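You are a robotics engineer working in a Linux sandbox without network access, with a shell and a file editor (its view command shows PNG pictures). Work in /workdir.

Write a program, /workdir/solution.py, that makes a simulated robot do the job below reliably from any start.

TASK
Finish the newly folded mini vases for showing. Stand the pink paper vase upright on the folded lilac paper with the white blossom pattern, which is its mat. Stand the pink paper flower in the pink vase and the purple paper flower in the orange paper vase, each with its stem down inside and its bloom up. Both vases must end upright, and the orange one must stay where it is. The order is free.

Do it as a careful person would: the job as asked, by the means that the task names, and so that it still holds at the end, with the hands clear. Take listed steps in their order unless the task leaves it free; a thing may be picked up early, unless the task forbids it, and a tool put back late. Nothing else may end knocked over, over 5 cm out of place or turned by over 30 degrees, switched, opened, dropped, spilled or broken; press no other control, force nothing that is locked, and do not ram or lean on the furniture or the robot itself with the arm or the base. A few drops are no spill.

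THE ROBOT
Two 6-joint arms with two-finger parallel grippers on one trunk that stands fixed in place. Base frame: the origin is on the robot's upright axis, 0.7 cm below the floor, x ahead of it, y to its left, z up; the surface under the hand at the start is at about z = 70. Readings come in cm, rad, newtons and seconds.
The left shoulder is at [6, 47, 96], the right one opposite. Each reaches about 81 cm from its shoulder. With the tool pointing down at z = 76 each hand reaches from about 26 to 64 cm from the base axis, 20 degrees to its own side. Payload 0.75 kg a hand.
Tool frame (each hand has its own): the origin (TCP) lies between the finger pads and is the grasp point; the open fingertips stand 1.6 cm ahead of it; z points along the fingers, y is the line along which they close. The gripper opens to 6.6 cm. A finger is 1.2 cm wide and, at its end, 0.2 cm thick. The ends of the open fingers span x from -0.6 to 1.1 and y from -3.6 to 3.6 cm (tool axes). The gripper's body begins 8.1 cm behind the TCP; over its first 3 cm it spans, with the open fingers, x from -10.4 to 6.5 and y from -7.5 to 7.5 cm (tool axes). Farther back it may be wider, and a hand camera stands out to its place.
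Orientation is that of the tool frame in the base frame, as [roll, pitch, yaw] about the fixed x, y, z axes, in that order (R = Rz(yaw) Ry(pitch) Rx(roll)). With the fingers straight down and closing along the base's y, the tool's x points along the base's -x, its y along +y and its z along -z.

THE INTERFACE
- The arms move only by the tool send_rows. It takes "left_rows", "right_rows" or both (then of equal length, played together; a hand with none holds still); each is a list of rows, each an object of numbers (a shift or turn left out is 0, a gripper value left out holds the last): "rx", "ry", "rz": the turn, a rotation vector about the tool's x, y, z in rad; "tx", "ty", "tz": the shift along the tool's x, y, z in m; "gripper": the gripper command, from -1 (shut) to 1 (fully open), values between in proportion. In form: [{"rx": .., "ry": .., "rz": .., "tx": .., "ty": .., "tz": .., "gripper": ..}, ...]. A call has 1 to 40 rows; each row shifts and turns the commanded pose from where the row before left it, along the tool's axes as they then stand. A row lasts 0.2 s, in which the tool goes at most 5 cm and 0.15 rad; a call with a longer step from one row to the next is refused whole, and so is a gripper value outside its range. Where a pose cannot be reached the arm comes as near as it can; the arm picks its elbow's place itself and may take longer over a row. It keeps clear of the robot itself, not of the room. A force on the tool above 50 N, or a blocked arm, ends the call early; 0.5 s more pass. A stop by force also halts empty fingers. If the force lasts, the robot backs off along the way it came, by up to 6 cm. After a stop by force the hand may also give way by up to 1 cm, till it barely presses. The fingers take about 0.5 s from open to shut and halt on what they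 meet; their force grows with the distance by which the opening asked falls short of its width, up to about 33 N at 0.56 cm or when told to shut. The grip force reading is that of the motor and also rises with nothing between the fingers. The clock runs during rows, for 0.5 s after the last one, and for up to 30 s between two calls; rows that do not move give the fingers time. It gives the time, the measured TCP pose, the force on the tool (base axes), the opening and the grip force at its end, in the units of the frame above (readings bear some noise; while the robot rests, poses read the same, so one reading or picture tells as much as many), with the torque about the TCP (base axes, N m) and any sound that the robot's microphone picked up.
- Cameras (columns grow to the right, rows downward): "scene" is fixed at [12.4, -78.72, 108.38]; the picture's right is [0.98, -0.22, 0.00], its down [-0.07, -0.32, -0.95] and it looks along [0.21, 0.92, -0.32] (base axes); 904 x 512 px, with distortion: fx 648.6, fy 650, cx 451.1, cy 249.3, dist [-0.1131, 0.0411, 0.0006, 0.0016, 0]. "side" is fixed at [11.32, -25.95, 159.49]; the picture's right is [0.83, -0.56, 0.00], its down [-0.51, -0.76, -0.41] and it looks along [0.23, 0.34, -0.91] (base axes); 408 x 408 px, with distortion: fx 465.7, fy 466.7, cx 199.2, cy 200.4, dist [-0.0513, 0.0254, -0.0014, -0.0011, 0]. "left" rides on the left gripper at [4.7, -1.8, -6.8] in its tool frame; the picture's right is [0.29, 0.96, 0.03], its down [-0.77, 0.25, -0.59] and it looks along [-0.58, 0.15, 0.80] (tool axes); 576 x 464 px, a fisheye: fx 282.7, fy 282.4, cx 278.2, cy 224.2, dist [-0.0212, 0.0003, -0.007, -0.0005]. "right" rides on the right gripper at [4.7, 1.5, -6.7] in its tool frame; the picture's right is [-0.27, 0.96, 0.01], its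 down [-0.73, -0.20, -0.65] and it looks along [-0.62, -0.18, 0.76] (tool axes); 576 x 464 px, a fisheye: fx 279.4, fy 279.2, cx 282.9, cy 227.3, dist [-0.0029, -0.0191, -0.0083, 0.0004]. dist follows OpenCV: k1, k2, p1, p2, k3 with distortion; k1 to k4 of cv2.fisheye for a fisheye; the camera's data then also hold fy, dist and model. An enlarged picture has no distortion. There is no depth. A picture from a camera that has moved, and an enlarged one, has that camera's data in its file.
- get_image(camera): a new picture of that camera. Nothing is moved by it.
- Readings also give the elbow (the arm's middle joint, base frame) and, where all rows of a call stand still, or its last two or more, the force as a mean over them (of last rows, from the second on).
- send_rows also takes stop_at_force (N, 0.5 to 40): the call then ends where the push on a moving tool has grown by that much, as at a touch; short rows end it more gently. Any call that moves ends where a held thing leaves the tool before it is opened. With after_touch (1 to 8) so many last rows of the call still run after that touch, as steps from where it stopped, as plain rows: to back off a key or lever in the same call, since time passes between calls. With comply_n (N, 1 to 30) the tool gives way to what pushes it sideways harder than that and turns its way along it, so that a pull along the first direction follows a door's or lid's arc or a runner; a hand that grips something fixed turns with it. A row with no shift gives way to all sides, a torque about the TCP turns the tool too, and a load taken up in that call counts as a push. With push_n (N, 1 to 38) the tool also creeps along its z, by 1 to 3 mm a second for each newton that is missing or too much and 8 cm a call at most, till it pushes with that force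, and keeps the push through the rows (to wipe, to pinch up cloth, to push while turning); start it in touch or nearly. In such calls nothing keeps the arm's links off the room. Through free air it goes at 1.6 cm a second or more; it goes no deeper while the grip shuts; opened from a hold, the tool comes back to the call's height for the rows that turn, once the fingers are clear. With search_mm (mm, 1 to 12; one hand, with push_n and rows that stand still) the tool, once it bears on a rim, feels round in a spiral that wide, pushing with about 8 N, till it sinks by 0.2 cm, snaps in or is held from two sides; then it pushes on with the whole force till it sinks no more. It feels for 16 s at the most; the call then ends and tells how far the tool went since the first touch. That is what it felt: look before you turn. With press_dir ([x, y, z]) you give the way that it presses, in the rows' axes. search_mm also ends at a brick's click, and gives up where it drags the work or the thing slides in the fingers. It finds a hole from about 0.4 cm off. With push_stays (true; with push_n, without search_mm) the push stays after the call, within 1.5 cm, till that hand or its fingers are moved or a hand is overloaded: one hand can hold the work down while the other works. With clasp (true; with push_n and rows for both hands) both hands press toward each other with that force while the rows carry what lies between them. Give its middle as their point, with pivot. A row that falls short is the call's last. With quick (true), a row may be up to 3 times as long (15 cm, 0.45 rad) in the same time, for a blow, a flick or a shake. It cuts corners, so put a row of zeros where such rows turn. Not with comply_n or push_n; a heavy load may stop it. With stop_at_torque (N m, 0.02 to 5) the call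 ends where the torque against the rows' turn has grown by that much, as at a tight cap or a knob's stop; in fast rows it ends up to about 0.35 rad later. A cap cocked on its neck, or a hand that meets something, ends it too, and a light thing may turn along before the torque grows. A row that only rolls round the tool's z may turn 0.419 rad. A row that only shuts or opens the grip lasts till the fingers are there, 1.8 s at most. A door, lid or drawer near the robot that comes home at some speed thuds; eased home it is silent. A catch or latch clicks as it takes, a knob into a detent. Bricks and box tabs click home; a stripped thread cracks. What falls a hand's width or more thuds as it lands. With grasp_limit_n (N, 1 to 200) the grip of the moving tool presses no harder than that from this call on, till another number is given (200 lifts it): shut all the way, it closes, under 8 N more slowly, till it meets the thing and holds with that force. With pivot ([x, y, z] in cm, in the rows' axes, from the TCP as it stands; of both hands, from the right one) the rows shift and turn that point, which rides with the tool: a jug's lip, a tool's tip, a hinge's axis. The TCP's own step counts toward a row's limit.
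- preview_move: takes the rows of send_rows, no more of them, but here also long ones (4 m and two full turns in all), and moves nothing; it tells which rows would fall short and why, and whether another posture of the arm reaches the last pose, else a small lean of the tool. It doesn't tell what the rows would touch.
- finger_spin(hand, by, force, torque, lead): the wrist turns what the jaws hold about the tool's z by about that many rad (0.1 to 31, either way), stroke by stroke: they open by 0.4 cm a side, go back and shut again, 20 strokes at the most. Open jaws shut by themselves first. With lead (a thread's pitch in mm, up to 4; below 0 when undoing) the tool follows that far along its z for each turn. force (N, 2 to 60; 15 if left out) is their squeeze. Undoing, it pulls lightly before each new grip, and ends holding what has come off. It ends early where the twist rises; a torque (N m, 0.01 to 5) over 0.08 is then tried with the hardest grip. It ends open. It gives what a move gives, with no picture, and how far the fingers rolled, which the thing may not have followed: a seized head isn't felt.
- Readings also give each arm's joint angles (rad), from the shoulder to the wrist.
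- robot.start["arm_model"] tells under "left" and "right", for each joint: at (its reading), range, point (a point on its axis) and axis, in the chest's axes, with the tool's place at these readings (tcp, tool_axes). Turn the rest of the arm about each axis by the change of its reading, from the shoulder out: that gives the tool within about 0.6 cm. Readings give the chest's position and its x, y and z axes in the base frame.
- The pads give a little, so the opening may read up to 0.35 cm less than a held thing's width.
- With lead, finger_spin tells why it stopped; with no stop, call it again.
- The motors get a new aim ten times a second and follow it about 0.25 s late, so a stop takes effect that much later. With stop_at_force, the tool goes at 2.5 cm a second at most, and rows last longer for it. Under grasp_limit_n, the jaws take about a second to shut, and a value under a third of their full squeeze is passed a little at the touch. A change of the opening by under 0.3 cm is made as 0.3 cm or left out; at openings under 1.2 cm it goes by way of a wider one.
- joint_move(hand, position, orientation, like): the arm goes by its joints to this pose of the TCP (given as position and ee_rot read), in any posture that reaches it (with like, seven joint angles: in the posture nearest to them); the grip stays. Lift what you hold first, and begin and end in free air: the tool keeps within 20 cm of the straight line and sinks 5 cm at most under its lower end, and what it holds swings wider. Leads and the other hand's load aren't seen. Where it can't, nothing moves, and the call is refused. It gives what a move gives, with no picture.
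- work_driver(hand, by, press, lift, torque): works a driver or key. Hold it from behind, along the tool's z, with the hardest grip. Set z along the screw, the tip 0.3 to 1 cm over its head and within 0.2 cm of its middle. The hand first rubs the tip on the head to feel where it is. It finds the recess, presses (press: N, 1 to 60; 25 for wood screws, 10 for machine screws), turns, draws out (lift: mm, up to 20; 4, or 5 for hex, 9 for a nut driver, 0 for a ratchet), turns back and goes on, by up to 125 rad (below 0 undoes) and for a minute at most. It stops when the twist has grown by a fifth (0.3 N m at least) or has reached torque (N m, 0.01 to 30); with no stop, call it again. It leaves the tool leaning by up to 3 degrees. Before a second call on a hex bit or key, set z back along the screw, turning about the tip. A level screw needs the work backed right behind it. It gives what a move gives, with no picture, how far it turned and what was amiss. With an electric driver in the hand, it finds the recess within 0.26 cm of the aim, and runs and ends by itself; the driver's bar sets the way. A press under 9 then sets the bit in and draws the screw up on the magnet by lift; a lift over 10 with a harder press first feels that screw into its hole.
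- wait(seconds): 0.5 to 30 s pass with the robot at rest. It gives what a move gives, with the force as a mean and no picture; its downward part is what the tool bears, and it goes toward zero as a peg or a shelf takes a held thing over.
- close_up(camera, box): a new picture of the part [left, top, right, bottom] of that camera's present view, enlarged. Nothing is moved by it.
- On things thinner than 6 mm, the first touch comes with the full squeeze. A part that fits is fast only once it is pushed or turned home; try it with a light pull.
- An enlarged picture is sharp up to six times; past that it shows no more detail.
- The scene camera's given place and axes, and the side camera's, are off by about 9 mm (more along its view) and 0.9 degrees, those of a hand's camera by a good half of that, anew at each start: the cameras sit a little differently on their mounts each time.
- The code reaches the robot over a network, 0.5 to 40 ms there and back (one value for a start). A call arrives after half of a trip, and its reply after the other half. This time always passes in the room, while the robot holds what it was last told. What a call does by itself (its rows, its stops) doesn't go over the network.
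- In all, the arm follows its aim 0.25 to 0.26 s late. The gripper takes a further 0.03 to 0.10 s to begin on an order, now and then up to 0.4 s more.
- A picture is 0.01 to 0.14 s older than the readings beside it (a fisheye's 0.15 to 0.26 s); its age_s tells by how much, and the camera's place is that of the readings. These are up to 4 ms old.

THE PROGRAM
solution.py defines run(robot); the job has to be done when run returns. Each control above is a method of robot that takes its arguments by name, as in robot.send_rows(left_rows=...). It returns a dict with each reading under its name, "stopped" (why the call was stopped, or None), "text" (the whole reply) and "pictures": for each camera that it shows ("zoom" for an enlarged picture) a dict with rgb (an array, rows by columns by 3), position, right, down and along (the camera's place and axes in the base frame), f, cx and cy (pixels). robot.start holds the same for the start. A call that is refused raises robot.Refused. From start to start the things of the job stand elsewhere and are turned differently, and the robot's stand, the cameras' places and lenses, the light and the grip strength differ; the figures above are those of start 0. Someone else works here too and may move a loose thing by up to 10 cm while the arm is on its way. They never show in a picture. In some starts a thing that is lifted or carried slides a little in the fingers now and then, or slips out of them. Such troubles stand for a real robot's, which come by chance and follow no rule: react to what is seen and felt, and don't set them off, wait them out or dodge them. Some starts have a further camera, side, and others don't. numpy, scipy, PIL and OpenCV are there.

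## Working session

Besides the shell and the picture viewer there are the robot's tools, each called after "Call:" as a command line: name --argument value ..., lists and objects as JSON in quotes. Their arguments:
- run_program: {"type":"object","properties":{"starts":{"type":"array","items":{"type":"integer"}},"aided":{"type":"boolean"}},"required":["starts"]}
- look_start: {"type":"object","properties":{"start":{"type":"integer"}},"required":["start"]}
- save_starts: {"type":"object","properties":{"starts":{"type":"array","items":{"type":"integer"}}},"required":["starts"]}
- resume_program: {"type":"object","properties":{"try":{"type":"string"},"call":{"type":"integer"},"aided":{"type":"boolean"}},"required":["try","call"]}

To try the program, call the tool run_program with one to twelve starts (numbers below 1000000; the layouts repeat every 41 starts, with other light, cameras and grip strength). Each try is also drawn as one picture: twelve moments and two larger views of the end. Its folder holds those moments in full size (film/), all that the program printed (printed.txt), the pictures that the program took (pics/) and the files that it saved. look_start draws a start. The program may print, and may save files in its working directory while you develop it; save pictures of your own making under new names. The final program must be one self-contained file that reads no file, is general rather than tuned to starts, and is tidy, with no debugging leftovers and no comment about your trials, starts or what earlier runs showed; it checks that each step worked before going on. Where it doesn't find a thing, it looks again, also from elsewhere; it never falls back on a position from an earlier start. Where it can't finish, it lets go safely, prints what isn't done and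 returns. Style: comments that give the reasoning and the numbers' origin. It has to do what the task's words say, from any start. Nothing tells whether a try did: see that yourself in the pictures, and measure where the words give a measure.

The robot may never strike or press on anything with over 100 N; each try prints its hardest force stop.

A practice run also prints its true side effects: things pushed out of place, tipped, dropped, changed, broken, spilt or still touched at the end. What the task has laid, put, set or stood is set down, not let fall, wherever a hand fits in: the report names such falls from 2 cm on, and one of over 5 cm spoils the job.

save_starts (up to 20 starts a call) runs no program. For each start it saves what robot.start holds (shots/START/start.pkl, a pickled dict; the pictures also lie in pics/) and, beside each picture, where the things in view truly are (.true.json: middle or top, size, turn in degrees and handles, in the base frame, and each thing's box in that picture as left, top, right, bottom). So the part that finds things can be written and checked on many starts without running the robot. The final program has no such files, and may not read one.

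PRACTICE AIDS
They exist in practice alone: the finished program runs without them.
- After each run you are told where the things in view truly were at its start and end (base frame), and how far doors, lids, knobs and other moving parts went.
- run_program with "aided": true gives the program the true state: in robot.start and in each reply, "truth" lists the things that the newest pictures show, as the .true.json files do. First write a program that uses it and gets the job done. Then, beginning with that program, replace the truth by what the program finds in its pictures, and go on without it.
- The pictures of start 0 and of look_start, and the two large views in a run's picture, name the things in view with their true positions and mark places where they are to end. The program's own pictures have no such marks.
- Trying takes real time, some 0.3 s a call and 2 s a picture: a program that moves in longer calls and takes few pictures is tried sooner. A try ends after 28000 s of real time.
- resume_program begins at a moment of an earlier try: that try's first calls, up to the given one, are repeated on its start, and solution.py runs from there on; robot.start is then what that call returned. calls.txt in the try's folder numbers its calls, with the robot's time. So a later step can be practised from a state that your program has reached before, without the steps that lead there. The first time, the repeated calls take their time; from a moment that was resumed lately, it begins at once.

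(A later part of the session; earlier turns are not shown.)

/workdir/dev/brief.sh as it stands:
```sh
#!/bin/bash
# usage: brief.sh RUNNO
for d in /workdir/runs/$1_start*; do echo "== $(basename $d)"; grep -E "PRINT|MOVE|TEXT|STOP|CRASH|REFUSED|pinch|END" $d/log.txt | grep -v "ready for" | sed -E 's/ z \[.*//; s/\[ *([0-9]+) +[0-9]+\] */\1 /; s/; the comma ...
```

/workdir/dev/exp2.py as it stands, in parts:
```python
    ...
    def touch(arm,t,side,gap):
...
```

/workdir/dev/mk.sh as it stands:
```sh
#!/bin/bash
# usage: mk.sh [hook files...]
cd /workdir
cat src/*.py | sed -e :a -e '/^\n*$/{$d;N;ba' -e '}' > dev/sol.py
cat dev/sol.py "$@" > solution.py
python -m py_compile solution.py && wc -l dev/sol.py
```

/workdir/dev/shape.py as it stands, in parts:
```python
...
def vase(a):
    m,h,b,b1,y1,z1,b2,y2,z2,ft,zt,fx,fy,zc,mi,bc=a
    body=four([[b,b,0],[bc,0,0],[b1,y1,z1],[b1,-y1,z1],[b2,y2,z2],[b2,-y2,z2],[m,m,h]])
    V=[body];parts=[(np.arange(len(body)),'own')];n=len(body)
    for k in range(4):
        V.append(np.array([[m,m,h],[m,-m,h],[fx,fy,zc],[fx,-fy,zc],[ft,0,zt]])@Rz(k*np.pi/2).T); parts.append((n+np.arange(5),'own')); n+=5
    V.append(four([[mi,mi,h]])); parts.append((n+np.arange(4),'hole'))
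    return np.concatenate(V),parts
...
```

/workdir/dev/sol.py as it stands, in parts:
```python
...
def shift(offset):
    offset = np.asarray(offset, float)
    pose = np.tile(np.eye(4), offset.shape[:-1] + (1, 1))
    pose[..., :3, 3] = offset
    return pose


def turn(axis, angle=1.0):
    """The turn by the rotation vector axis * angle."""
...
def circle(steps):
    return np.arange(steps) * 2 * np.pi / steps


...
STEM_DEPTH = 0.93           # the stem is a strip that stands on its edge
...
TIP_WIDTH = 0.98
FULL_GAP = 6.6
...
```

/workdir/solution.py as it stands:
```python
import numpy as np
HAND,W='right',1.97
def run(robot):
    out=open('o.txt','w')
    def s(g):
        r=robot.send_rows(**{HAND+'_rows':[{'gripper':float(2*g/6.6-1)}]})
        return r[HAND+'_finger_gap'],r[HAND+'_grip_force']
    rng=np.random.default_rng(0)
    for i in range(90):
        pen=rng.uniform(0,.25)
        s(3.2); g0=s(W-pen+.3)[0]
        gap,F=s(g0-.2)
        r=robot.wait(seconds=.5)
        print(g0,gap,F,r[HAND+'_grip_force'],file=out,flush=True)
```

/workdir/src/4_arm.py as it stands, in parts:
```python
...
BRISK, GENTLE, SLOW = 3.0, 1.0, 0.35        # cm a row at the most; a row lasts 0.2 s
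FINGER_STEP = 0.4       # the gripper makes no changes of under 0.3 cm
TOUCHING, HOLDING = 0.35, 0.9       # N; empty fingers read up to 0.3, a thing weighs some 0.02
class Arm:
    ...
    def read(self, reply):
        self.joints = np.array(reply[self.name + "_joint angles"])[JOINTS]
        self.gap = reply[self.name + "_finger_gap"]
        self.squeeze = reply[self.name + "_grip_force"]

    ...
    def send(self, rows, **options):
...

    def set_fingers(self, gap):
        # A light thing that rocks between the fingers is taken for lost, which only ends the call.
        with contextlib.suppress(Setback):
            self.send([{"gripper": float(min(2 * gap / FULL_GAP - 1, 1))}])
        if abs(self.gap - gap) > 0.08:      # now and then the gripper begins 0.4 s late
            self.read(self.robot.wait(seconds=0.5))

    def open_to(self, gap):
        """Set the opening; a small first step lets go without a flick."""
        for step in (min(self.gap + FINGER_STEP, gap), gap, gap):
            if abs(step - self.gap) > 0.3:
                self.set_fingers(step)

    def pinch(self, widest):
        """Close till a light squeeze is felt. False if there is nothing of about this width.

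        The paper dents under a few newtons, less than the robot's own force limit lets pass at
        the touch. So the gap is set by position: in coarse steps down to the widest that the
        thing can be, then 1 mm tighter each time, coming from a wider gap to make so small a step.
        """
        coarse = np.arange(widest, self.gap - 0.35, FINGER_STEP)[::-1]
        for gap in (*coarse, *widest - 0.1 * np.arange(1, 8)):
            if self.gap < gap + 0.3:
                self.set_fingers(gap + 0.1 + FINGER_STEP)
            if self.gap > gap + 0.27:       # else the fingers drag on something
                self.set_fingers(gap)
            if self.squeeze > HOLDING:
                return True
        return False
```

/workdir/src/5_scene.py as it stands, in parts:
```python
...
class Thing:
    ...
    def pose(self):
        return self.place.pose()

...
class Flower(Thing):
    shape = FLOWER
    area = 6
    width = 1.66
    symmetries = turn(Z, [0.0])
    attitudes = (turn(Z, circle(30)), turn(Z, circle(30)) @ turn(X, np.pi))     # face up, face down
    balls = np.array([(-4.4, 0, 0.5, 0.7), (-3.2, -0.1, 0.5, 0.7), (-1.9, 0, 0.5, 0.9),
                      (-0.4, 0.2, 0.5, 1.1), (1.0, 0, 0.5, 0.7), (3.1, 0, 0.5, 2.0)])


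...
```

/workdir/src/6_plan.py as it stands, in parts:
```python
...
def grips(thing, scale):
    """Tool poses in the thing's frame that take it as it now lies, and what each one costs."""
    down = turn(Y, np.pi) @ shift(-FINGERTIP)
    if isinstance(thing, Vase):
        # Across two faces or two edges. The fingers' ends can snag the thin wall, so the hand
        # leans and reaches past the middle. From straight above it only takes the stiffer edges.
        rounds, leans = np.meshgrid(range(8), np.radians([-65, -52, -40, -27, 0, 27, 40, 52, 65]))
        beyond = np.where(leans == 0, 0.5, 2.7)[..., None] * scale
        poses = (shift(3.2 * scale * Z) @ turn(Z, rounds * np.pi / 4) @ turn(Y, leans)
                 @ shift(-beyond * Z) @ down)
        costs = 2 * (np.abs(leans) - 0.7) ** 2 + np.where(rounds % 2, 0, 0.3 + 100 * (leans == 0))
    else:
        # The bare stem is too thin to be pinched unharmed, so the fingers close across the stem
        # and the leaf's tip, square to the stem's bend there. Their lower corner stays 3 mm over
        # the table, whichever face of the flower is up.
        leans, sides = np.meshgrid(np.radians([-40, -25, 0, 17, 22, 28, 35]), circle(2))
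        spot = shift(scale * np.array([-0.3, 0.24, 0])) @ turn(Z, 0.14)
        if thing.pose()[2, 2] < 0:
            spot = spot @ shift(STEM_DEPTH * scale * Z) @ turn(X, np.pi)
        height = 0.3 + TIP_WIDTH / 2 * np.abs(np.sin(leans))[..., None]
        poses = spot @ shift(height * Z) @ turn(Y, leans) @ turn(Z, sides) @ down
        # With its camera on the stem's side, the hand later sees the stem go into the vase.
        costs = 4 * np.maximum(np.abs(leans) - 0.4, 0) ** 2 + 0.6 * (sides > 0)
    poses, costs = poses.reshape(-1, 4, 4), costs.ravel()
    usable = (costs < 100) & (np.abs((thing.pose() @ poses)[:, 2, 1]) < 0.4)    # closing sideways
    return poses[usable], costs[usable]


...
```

```bash
cd /workdir
cp -r src src_leafgrip && python - <<'EOF'
import re
p='src/4_arm.py'; s=open(p).read()
s=s.replace("FINGER_STEP = 0.4       # the gripper makes no changes of under 0.3 cm","LEAST_STEP = 0.3        # the gripper makes no smaller changes")
a=s.index("    def set_fingers"); 
s=s[:a]+'''    def set_fingers(self, gap):
        # A light thing that rocks between the fingers is taken for lost, which only ends the call.
        with contextlib.suppress(Setback):
            self.send([{"gripper": float(min(2 * gap / FULL_GAP - 1, 1))}])
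        if abs(self.gap - gap) > LEAST_STEP / 2:        # now and then the gripper begins 0.4 s late
            self.read(self.robot.wait(seconds=0.5))

    def open_to(self, gap):
        """Set the opening; a small first step lets go without a flick."""
        for step in (min(self.gap + 0.4, gap), gap, gap):
            if abs(step - self.gap) > LEAST_STEP:
                self.set_fingers(step)

    def pinch(self, widest):
        """Close till a light squeeze is felt. False if there is nothing of about this width.

        The paper dents under a few newtons, less than the robot's own force limit lets pass at
        the touch. So the gap is set by position: down to the widest that the thing can be, then
        1 mm tighter each time, coming from a wider gap to make so small a change.
        """
        for gap in widest - 0.1 * np.arange(9):
            steps = max(int((self.gap - gap) / LEAST_STEP) - 1, 2)
            self.set_fingers(gap + steps * LEAST_STEP)
            for _ in range(steps):
                # Fingers that halt wider than asked go on to their full squeeze. A step that is
                # asked short, and rounded up by the gripper, keeps them from that.
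                self.set_fingers(self.gap - 0.75 * LEAST_STEP)
                if self.squeeze > HOLDING:
                    return True
        return False


'''
open(p,'w').write(s)
p='src/5_scene.py'; s=open(p).read()
s=s.replace("    width = 1.66\n","    width = 3.95\n"); open(p,'w').write(s)
p='src/6_plan.py'; s=open(p).read()
a=s.index("        # The bare stem is too thin"); b=s.index("        # With its camera on the stem")
s=s[:a]+'''        # The stem is too thin to be pinched unharmed, and goes into the vase. So the fingers close
        # on the tips of the two petals that stand square to it. These lie low: the fingers' lower
        # corner comes to 2.5 mm over the table, whichever face of the flower is up.
        leans, sides = np.meshgrid(np.radians([-40, -25, 0, 10, 17, 25, 35]), circle(2))
        spot = shift(2.9 * scale * X)
        if thing.pose()[2, 2] < 0:
            spot = spot @ shift(STEM_DEPTH * scale * Z) @ turn(X, np.pi)
        corner = TIP_WIDTH / 2 * np.sin(leans)[..., None]
        poses = spot @ shift((0.25 + np.abs(corner)) * Z - corner * X) @ turn(Y, leans) @ turn(Z, sides) @ down
'''+s[b:]
open(p,'w').write(s)
EOF
dev/mk.sh dev/hook.py
```

```text
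1518 dev/sol.py
```

Call:
run_program --starts '[0,2,3]' --aided true

```text
start 0: the program ran to its end; ended at 367 s after 426 calls; force stops 0; side effects: none; picture: runs/031_start0/film.png
truly, at the start (base frame, cm): pink paper vase middle [32.0, -13.2, 72.5], turned 102.0 degrees; lilac blossom paper middle [51.5, -9.5, 70.2], its own corners [[55.6, -3.0, 70.1], [54.0, -16.8, 70.1], [54.0, -16.8, 70.1], [55.6, -3.0, 70.1]], 51% lying open; purple paper flower middle [31.0, 1.0, 70.5], turned -175.0 degrees; orange paper vase top [41.1, 11.0, 70.2], turned 36.0 degrees; pink paper flower middle [39.9, -25.4, 70.5], turned 108.0 degrees; pink paper vase top [32.0, -13.2, 70.2], turned 102.0 degrees; bone folder middle [46.7, -35.9, 70.3], turned -18.0 degrees; orange paper vase middle [41.1, 11.0, 72.5], turned 36.0 degrees; wooden plaque middle [36.9, -43.1, 70.2], turned -69.0 degrees; eraser middle [45.1, -44.9, 70.6], turned -86.0 degrees; yellow paper cube figure middle [62.2, -27.6, 71.2], turned 104.0 degrees; cotton swab middle [58.3, 3.6, 73.3], turned -123.0 degrees; cotton swab middle [58.5, 3.5, 73.3], turned -4.0 degrees; black felt pen cap middle [57.1, -46.2, 70.6], turned -91.0 degrees; cotton swab middle [58.7, 2.9, 73.3], turned -31.0 degrees; cotton swab middle [59.0, 2.7, 73.7], turned -6.0 degrees
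truly, at the end (base frame, cm): pink paper vase middle [51.0, -9.0, 72.6], turned 142.0 degrees; lilac blossom paper middle [51.5, -9.5, 70.1], its own corners [[55.6, -3.0, 70.1], [54.0, -16.8, 70.1], [54.0, -16.8, 70.1], [55.6, -3.0, 70.1]], 51% lying open; purple paper flower middle [41.1, 10.7, 74.8], turned -67.0 degrees; orange paper vase top [41.1, 11.1, 70.2], turned 37.0 degrees; pink paper flower middle [51.4, -9.3, 74.9], turned -23.0 degrees; pink paper vase top [50.9, -8.9, 70.3], turned 142.0 degrees; wooden plaque middle [36.9, -43.1, 70.2], turned -69.0 degrees; bone folder middle [46.7, -35.9, 70.3], turned -18.0 degrees; eraser middle [45.1, -44.9, 70.6], turned -86.0 degrees; orange paper vase middle [41.1, 11.1, 72.5], turned 37.0 degrees; wooden plaque middle [34.0, -61.0, 70.2], turned -148.0 degrees; red origami paper middle [51.2, 33.3, 70.1], its own corners [[44.6, 40.6, 70.1], [44.0, 26.7, 70.4], [57.8, 26.1, 70.1], [58.4, 39.9, 70.4]], 100% lying open; ink pad lid middle [49.6, -55.7, 71.4], turned to -0.0 degrees (shut 0.0, open 120.0); ink pad middle [49.8, -55.9, 70.6], turned -139.0 degrees
truly, parts that move: ink pad lid turns from 0 (shut) to 120 (open) degrees: -0 at the start, -0 to -0 on the way, -0 at the end
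Both vases are ready for showing.

start 2: the program ran to its end; ended at 426 s after 465 calls; force stops 0; side effects: none; picture: runs/031_start2/film.png
truly, at the start (base frame, cm): pink paper vase middle [46.0, -8.8, 82.1], turned 65.0 degrees; lilac blossom paper middle [69.2, -15.7, 79.2], its own corners [[73.5, -8.1, 79.0], [72.4, -23.8, 79.0], [72.4, -23.8, 79.0], [73.5, -8.1, 79.0]], 51% lying open; purple paper flower middle [37.8, 3.7, 79.6], turned 51.0 degrees; orange paper vase top [52.1, 23.7, 79.2], turned -10.0 degrees; pink paper flower middle [50.0, -26.0, 79.6], turned -10.0 degrees; pink paper vase top [46.0, -8.8, 79.2], turned 65.0 degrees; orange paper vase middle [52.1, 23.7, 82.1], turned -10.0 degrees
truly, at the end (base frame, cm): pink paper vase middle [69.0, -15.1, 82.2], turned 83.0 degrees; lilac blossom paper middle [69.2, -15.6, 79.1], its own corners [[73.5, -8.0, 79.0], [72.4, -23.7, 79.0], [72.4, -23.7, 79.1], [73.5, -8.0, 79.1]], 51% lying open; purple paper flower middle [53.0, 24.1, 84.3], turned 24.0 degrees; orange paper vase top [52.1, 23.8, 79.2], turned -9.0 degrees; pink paper flower middle [69.1, -15.6, 84.7], turned -83.0 degrees; pink paper vase top [68.9, -15.0, 79.3], turned 83.0 degrees; orange paper vase middle [52.1, 23.8, 82.1], turned -9.0 degrees
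Both vases are ready for showing.

start 3: the program ran to its end; ended at 412 s after 447 calls; force stops 0; side effects: none; picture: runs/031_start3/film.png
truly, at the start (base frame, cm): pink paper vase middle [51.2, -7.6, 82.2], turned -139.0 degrees; lilac blossom paper middle [67.8, -11.9, 79.1], its own corners [[71.2, -3.8, 79.0], [71.9, -19.6, 79.0], [71.9, -19.6, 79.0], [71.2, -3.8, 79.0]], 51% lying open; purple paper flower middle [48.1, 17.4, 79.6], turned -159.0 degrees; orange paper vase top [53.5, -0.1, 79.2], turned -21.0 degrees; pink paper flower middle [56.9, -31.3, 79.6], turned -139.0 degrees; pink paper vase top [51.2, -7.6, 79.2], turned -139.0 degrees; orange paper vase middle [53.5, -0.1, 82.2], turned -21.0 degrees; bone folder middle [61.6, -45.8, 79.3], turned 178.0 degrees
truly, at the end (base frame, cm): pink paper vase middle [66.8, -11.6, 82.3], turned 152.0 degrees; lilac blossom paper middle [67.6, -11.8, 79.0], its own corners [[71.1, -3.8, 79.0], [71.7, -19.6, 79.0], [71.7, -19.6, 79.1], [71.1, -3.8, 79.1]], 52% lying open; purple paper flower middle [53.5, 0.1, 85.2], turned 82.0 degrees; orange paper vase top [53.5, -0.1, 79.2], turned -21.0 degrees; pink paper flower middle [67.6, -11.7, 85.3], turned -28.0 degrees; pink paper vase top [66.8, -11.6, 79.3], turned 152.0 degrees; red origami paper middle [59.6, 36.3, 79.0], its own corners [[50.9, 43.3, 79.0], [52.7, 27.6, 79.3], [68.4, 29.4, 79.0], [66.6, 45.1, 79.3]], 100% lying open
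truly, parts that move: ink pad lid turns from 0 (shut) to 120 (open) degrees: -0 at the start, -0 to -0 on the way, -0 at the end
Setback: the pink flower is no longer where it was.
Both vases are ready for showing.
```

```bash
cd /workdir && dev/brief.sh 031
```

```text
== 031_start0
22 pink vase right OnMat cost 0.1|62 STOPPED stopped in row 1 (right hand): the held thing left the tool|62 p 4.21:0.0 3.95:1.1 d -0.00 low 0.74|117 pink flower right InVase cost 0.1|158 p 3.73:0.0 3.48:2.8 d -0.00 low 0.24|224 purple flower left OnTable cost 3.9|276 p 3.77:0.1 3.52:2.2 d -0.00 low 0.13|313 purple flower left InVase cost 0.3|363 p 3.53:0.1 3.26:1.0 d -0.02 low 0.46|426 END real 464 cpu 53|
== 031_start2
22 pink vase right OnMat cost 2.1|67 STOPPED stopped in row 1 (right hand): the held thing left the tool|70 STOPPED stopped in row 1 (right hand): the held thing left the tool|71 p 3.94:0.7 3.61:2.4 d -0.16 low 1.31|130 pink flower right OnTable cost 3.5|192 p 3.52:0.1 3.33:1.1 d 0.01 low 0.27|233 pink flower right InVase cost 0.1|283 p 3.71:0.0 3.51:1.5 d -0.01 low 0.26|344 purple flower left InVase cost 0.8|398 p 3.71:0.1 3.51:1.5 d -0.01 low 0.24|465 END real 523 cpu 53|
== 031_start3
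24 pink vase right OnMat cost 1.1|74 STOPPED stopped in row 1 (right hand): the held thing left the tool|74 p 4.14:0.1 3.93:1.1 d -0.03 low 1.38|129 pink flower right InVase cost 0.1|145 Setback: the pink flower is no longer where it was.|166 pink flower right InVase cost 0.2|215 p 3.73:0.0 3.52:1.3 d -0.03 low 0.19|285 purple flower left InVase cost 3.8|315 p 4.93:0.1 4.74:2.3 d -0.00 low 0.12|367 p 3.66:0.1 3.44:1.0 d -0.04 low 0.27|447 END real 584 cpu 56|
```

View /workdir/runs/031_start0/film.png

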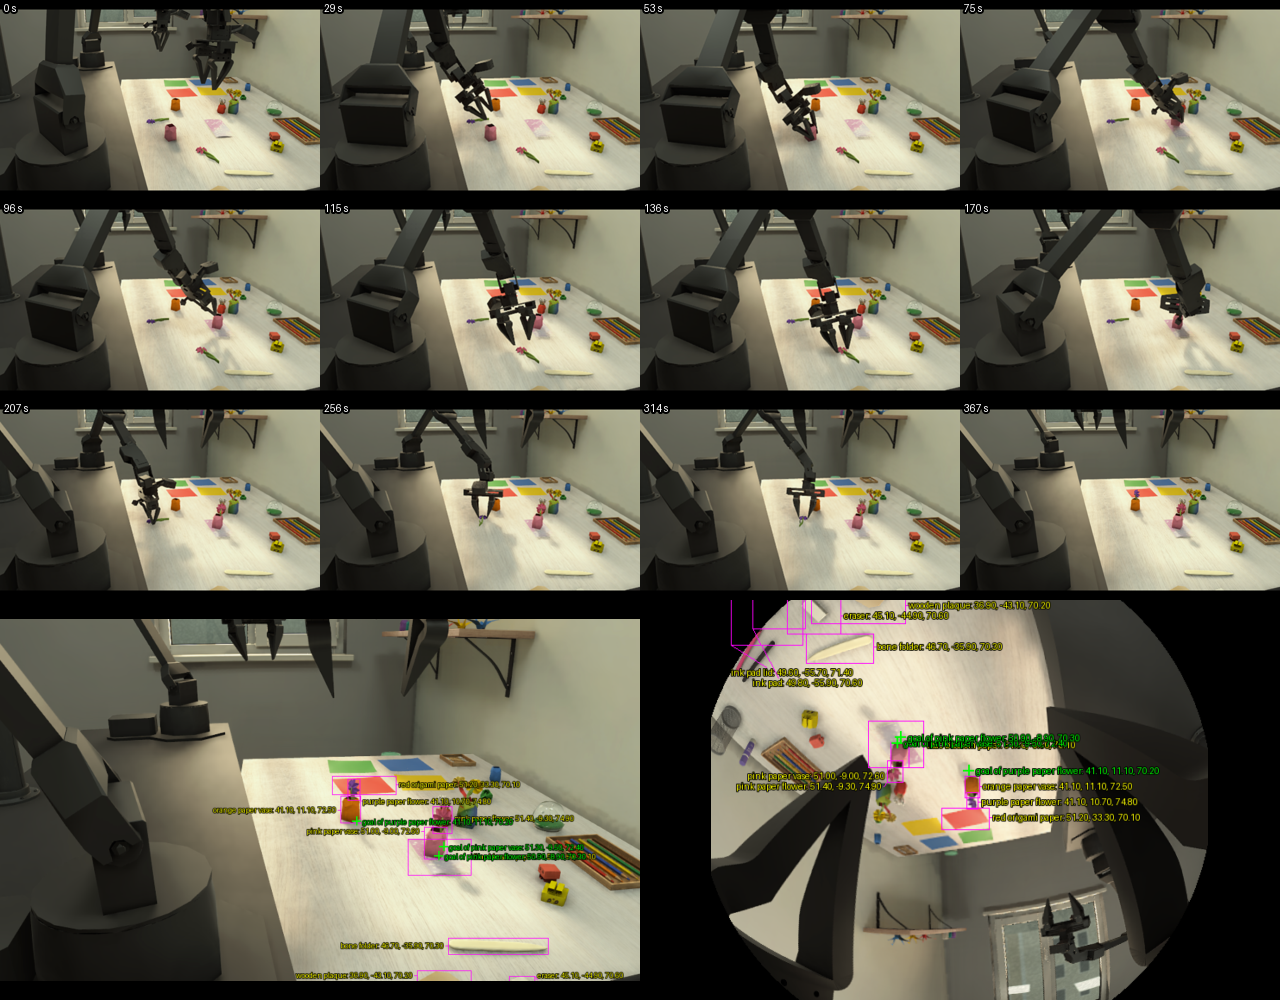

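```bash
cd /workdir && sed -n '36,85p' runs/031_start0/log.txt | sed -E 's/\[#[^]]*\]//' | cut -c1-220
```

```text
right_joint angles: [1.199, 0
[ 62    63]   pinch 4.34:0.0 4.00:0.8 4.21:0.0 3.95:1.1 True d -0.00 low 0.74
[ 67    65]   note pink vase held True  err scene:0.9 right:1.3 side:1.0 of 3 at [31.2, -13.5, 75.2] tilt 1 TRUE off [-0.4, -0.2, 0.4] tilt 0 tip [1.08, -1.1, 1.09] z [0.45, -0.47, -0.76] F 1.3
[ 68    69]   travel right [51.3, -9.3, 75.9] off [-0.37, 0.27, 0.03] q [0.85, 0.85, 1.46, -1.01, 0.49, 1.57]
[ 72    69]   note pink vase held True  err right:0.9 left:1.4 of 2 at [50.2, -9.2, 75.8] tilt 2 TRUE off [-0.3, -0.4, 0.3] tilt 1 tip [1.08, -1.13, 1.14] z [0.44, -0.48, -0.75] F 0.8
[ 76    69]   mat True ([50.5, -9.3, 70.7], np.float64(14.1), ('TRUE off', [-1.0, 0.2, 0.5]))
[ 82    81]   settle 6 calls; off [-0.06, 0.02, 0.0] F [-5.0, -7.0, 5.5]
[ 86    81]   note pink vase held True  err right:0.8 left:1.7 of 2 at [50.5, -9.3, 74.2] tilt 1 TRUE off [-0.2, -0.3, 0.4] tilt 1 tip [1.09, -1.13, 1.17] z [0.46, -0.48, -0.75] F 0.9
[ 90    81]   mat True ([50.6, -9.3, 70.7], np.float64(14.1), ('TRUE off', [-0.9, 0.2, 0.5]))
[ 92    87]   settle 2 calls; off [-0.03, 0.09, 0.05] F [2.0, 0.6, 4.6]
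[ 96    96]   travel left [19.1, 26.9, 104.0] off [0.16, 0.07, -0.07] q [0.9, -0.58, 2.19, 0.1, 1.28, -0.28]
[ 97   101]   travel right [3.5, -23.1, 104.0] off [-0.07, -0.42, 0.35] q [1.92, -0.52, 2.16, -0.26, 1.34, 1.19]
[ 97   101] SURVEY
[105   101]   note orange vase True  err scene:0.6 right:1.6 left:0.7 side:0.3 of 4 at [40.8, 10.8, 72.9] tilt 0 TRUE off [-0.3, -0.2, 0.4] tilt 0
[109   101]   note pink vase True  err scene:0.7 right:1.3 left:1.8 side:1.0 of 4 at [50.7, -9.1, 73.1] tilt 2 TRUE off [-0.3, -0.2, 0.5] tilt 2
[113   101]   note pink flower True  err scene:1.0 right:0.9 left:0.9 side:0.8 of 4 at [39.5, -25.4, 71.1] tilt 0 TRUE off [-0.4, -0.0, 0.6] tilt 0
[117   101]   note purple flower True  err scene:0.7 right:0.5 left:0.5 side:0.5 of 4 at [30.7, 0.9, 71.1] tilt 0 TRUE off [-0.3, -0.1, 0.6] tilt 0
[117   101]   mat True ([50.6, -9.4, 70.7], np.float64(14.1), ('TRUE off', [-0.9, 0.1, 0.6]))
[117   101]   table 70.55 scale 0.910 clutter 1734
[117   101] MOVE the pink flower right InVase cost 0.1 z [-0.42, 0.0, -0.91] x [-0.91, 0.0, 0.42] 0.1s
[118   109]   travel right [38.0, -20.7, 79.1] off [-0.14, -0.05, 0.02] q [0.86, 0.63, 1.66, -0.38, 1.09, -0.83]
[119   109]   fingers #119:1.00/1.00 [np.float64(1.0)]
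[124   110]   note pink flower True  err scene:1.0 right:2.0 left:0.6 of 3 at [39.4, -25.4, 71.0] tilt 0 TRUE off [-0.5, -0.0, 0.5] tilt 0
[126   115]   settle 2 calls; off [0.06, 0.04, -0.0] F [1.2, 2.1, 3.8]
[130   115]   note pink flower True  err scene:0.9 right:1.3 of 2 at [39.4, -25.4, 71.0] tilt 0 TRUE off [-0.5, -0.0, 0.5] tilt 0
[132   120]   settle 2 calls; off [-0.01, -0.02, -0.02] F [2.1, 2.7, 3.5]
[136   120]   note pink flower True  err scene:1.1 right:1.5 of 2 at [39.4, -25.4, 71.0] tilt 0 TRUE off [-0.5, -0.0, 0.5] tilt 0
[137   121]   settle 1 calls; off [0.01, -0.01, -0.01] F [1.7, 2.2, 3.8]
[158   142]   pinch 3.82:0.0 3.52:0.9 3.73:0.0 3.48:2.8 True d -0.00 low 0.24
[163   144]   note pink flower held True  err scene:2.4 right:2.2 of 2 at [39.3, -25.4, 73.2] tilt 2 TRUE off [-0.4, -0.0, 0.5] tilt 1 tip [2.27, 0.01, 0.47] z [-0.41, 0.04, -0.91] F 2.7
[164   151]   travel right [50.3, -10.4, 86.6] off [-0.24, 0.04, -0.13] q [0.46, 0.64, 1.77, 1.89, 0.7, -2.32]
[168   151]   note pink flower held True  err scene:2.4 right:1.4 left:0.6 side:1.7 of 4 at [50.3, -9.3, 83.1] tilt 90 TRUE off [-0.4, -0.2, 0.4] tilt 90 tip [2.29, 0.0, 0.38] z [-0.41, 0.02, -0.91] F 2.8
[171   151]   note pink vase True  err scene:0.7 left:1.8 side:1.1 of 3 at [50.5, -9.1, 73.0] tilt 2 TRUE off [-0.5, -0.2, 0.4] tilt 2
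[177   161]   settle 6 calls; off [0.02, -0.02, 0.01] F [13.8, 7.1, -10.7]
[181   161]   note pink flower held True  err right:2.3 left:0.8 side:2.4 of 3 at [50.6, -9.1, 80.9] tilt 89 TRUE off [-0.4, -0.1, 0.4] tilt 90 tip [2.3, -0.01, 0.44] z [-0.41, 0.03, -0.91] F 2.3
[184   161]   note pink vase True  err scene:0.7 left:1.7 side:1.2 of 3 at [50.5, -9.1, 73.0] tilt 2 TRUE off [-0.5, -0.2, 0.4] tilt 2
[186   166]   settle 2 calls; off [0.06, 0.06, 0.04] F [-8.3, -5.7, 6.3]
[190   166]   note pink flower held True  err right:1.1 left:1.5 side:1.7 of 3 at [50.7, -9.1, 77.7] tilt 91 TRUE off [-0.4, -0.1, 0.4] tilt 90 tip [2.28, -0.01, 0.43] z [-0.42, 0.02, -0.91] F 1.7
[194   166]   note pink vase True  err scene:0.8 right:1.4 left:2.3 side:1.2 of 4 at [50.5, -9.0, 72.9] tilt 2 TRUE off [-0.5, -0.1, 0.3] tilt 2
[200   177]   settle 6 calls; off [0.03, -0.08, -0.15] F [5.2, 1.8, -11.0]
[204   185]   travel right [27.2, -35.8, 104.0] off [-0.16, -0.36, 0.28] q [0.22, -0.52, 2.16, 0.33, 1.34, -1.29]
[204   185] SURVEY
[212   185]   note orange vase True  err scene:0.6 right:1.3 left:0.8 side:0.8 of 4 at [40.7, 10.9, 72.8] tilt 0 TRUE off [-0.4, -0.1, 0.3] tilt 0
[216   185]   note pink vase True  err scene:0.5 right:0.6 left:1.7 side:0.8 of 4 at [50.5, -9.1, 72.9] tilt 2 TRUE off [-0.5, -0.1, 0.3] tilt 2
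[220   185]   note pink flower planted True  err scene:0.9 right:0.9 left:2.0 of 3 at [51.0, -9.3, 75.2] tilt 90 TRUE off [-0.4, -0.0, 0.3] tilt 90
[224   185]   note purple flower True  err scene:0.7 right:0.9 left:0.7 side:0.6 of 4 at [30.6, 1.0, 70.9] tilt 0 TRUE off [-0.4, -0.0, 0.4] tilt 0
[224   185]   mat True ([50.7, -9.2, 70.6], np.float64(14.1), ('TRUE off', [-0.8, 0.3, 0.5]))
[224   185]   table 70.38 scale 0.908 clutter 1935
[224   185] MOVE the purple flower left OnTable cost 3.9 z [-0.17, 0.0, -0.98] x [0.98, -0.0, -0.17] 0.5s
[225   194]   travel left [27.5, 0.7, 79.3] off [0.02, 0.29, -0.3] q [1.18, 0.73, 1.39, -0.19, 1.03, 1.44]
```

```bash
cd /workdir && python - <<'EOF'
p='src/4_arm.py'; s=open(p).read()
s=s.replace("""                self.set_fingers(self.gap - 0.75 * LEAST_STEP)
""","""                if self.gap > gap + LEAST_STEP / 2:
                    self.set_fingers(self.gap - 0.75 * LEAST_STEP)
""")
open(p,'w').write(s)
p='src/5_scene.py'; s=open(p).read()
s=s.replace("    width = 3.95\n","    width = 3.75\n"); open(p,'w').write(s)
EOF
dev/mk.sh dev/hook.py; sed -i 's/grep -v "ready for"/grep -v "ready for\\|held thing left"/' dev/brief.sh
```

```text
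1519 dev/sol.py
```

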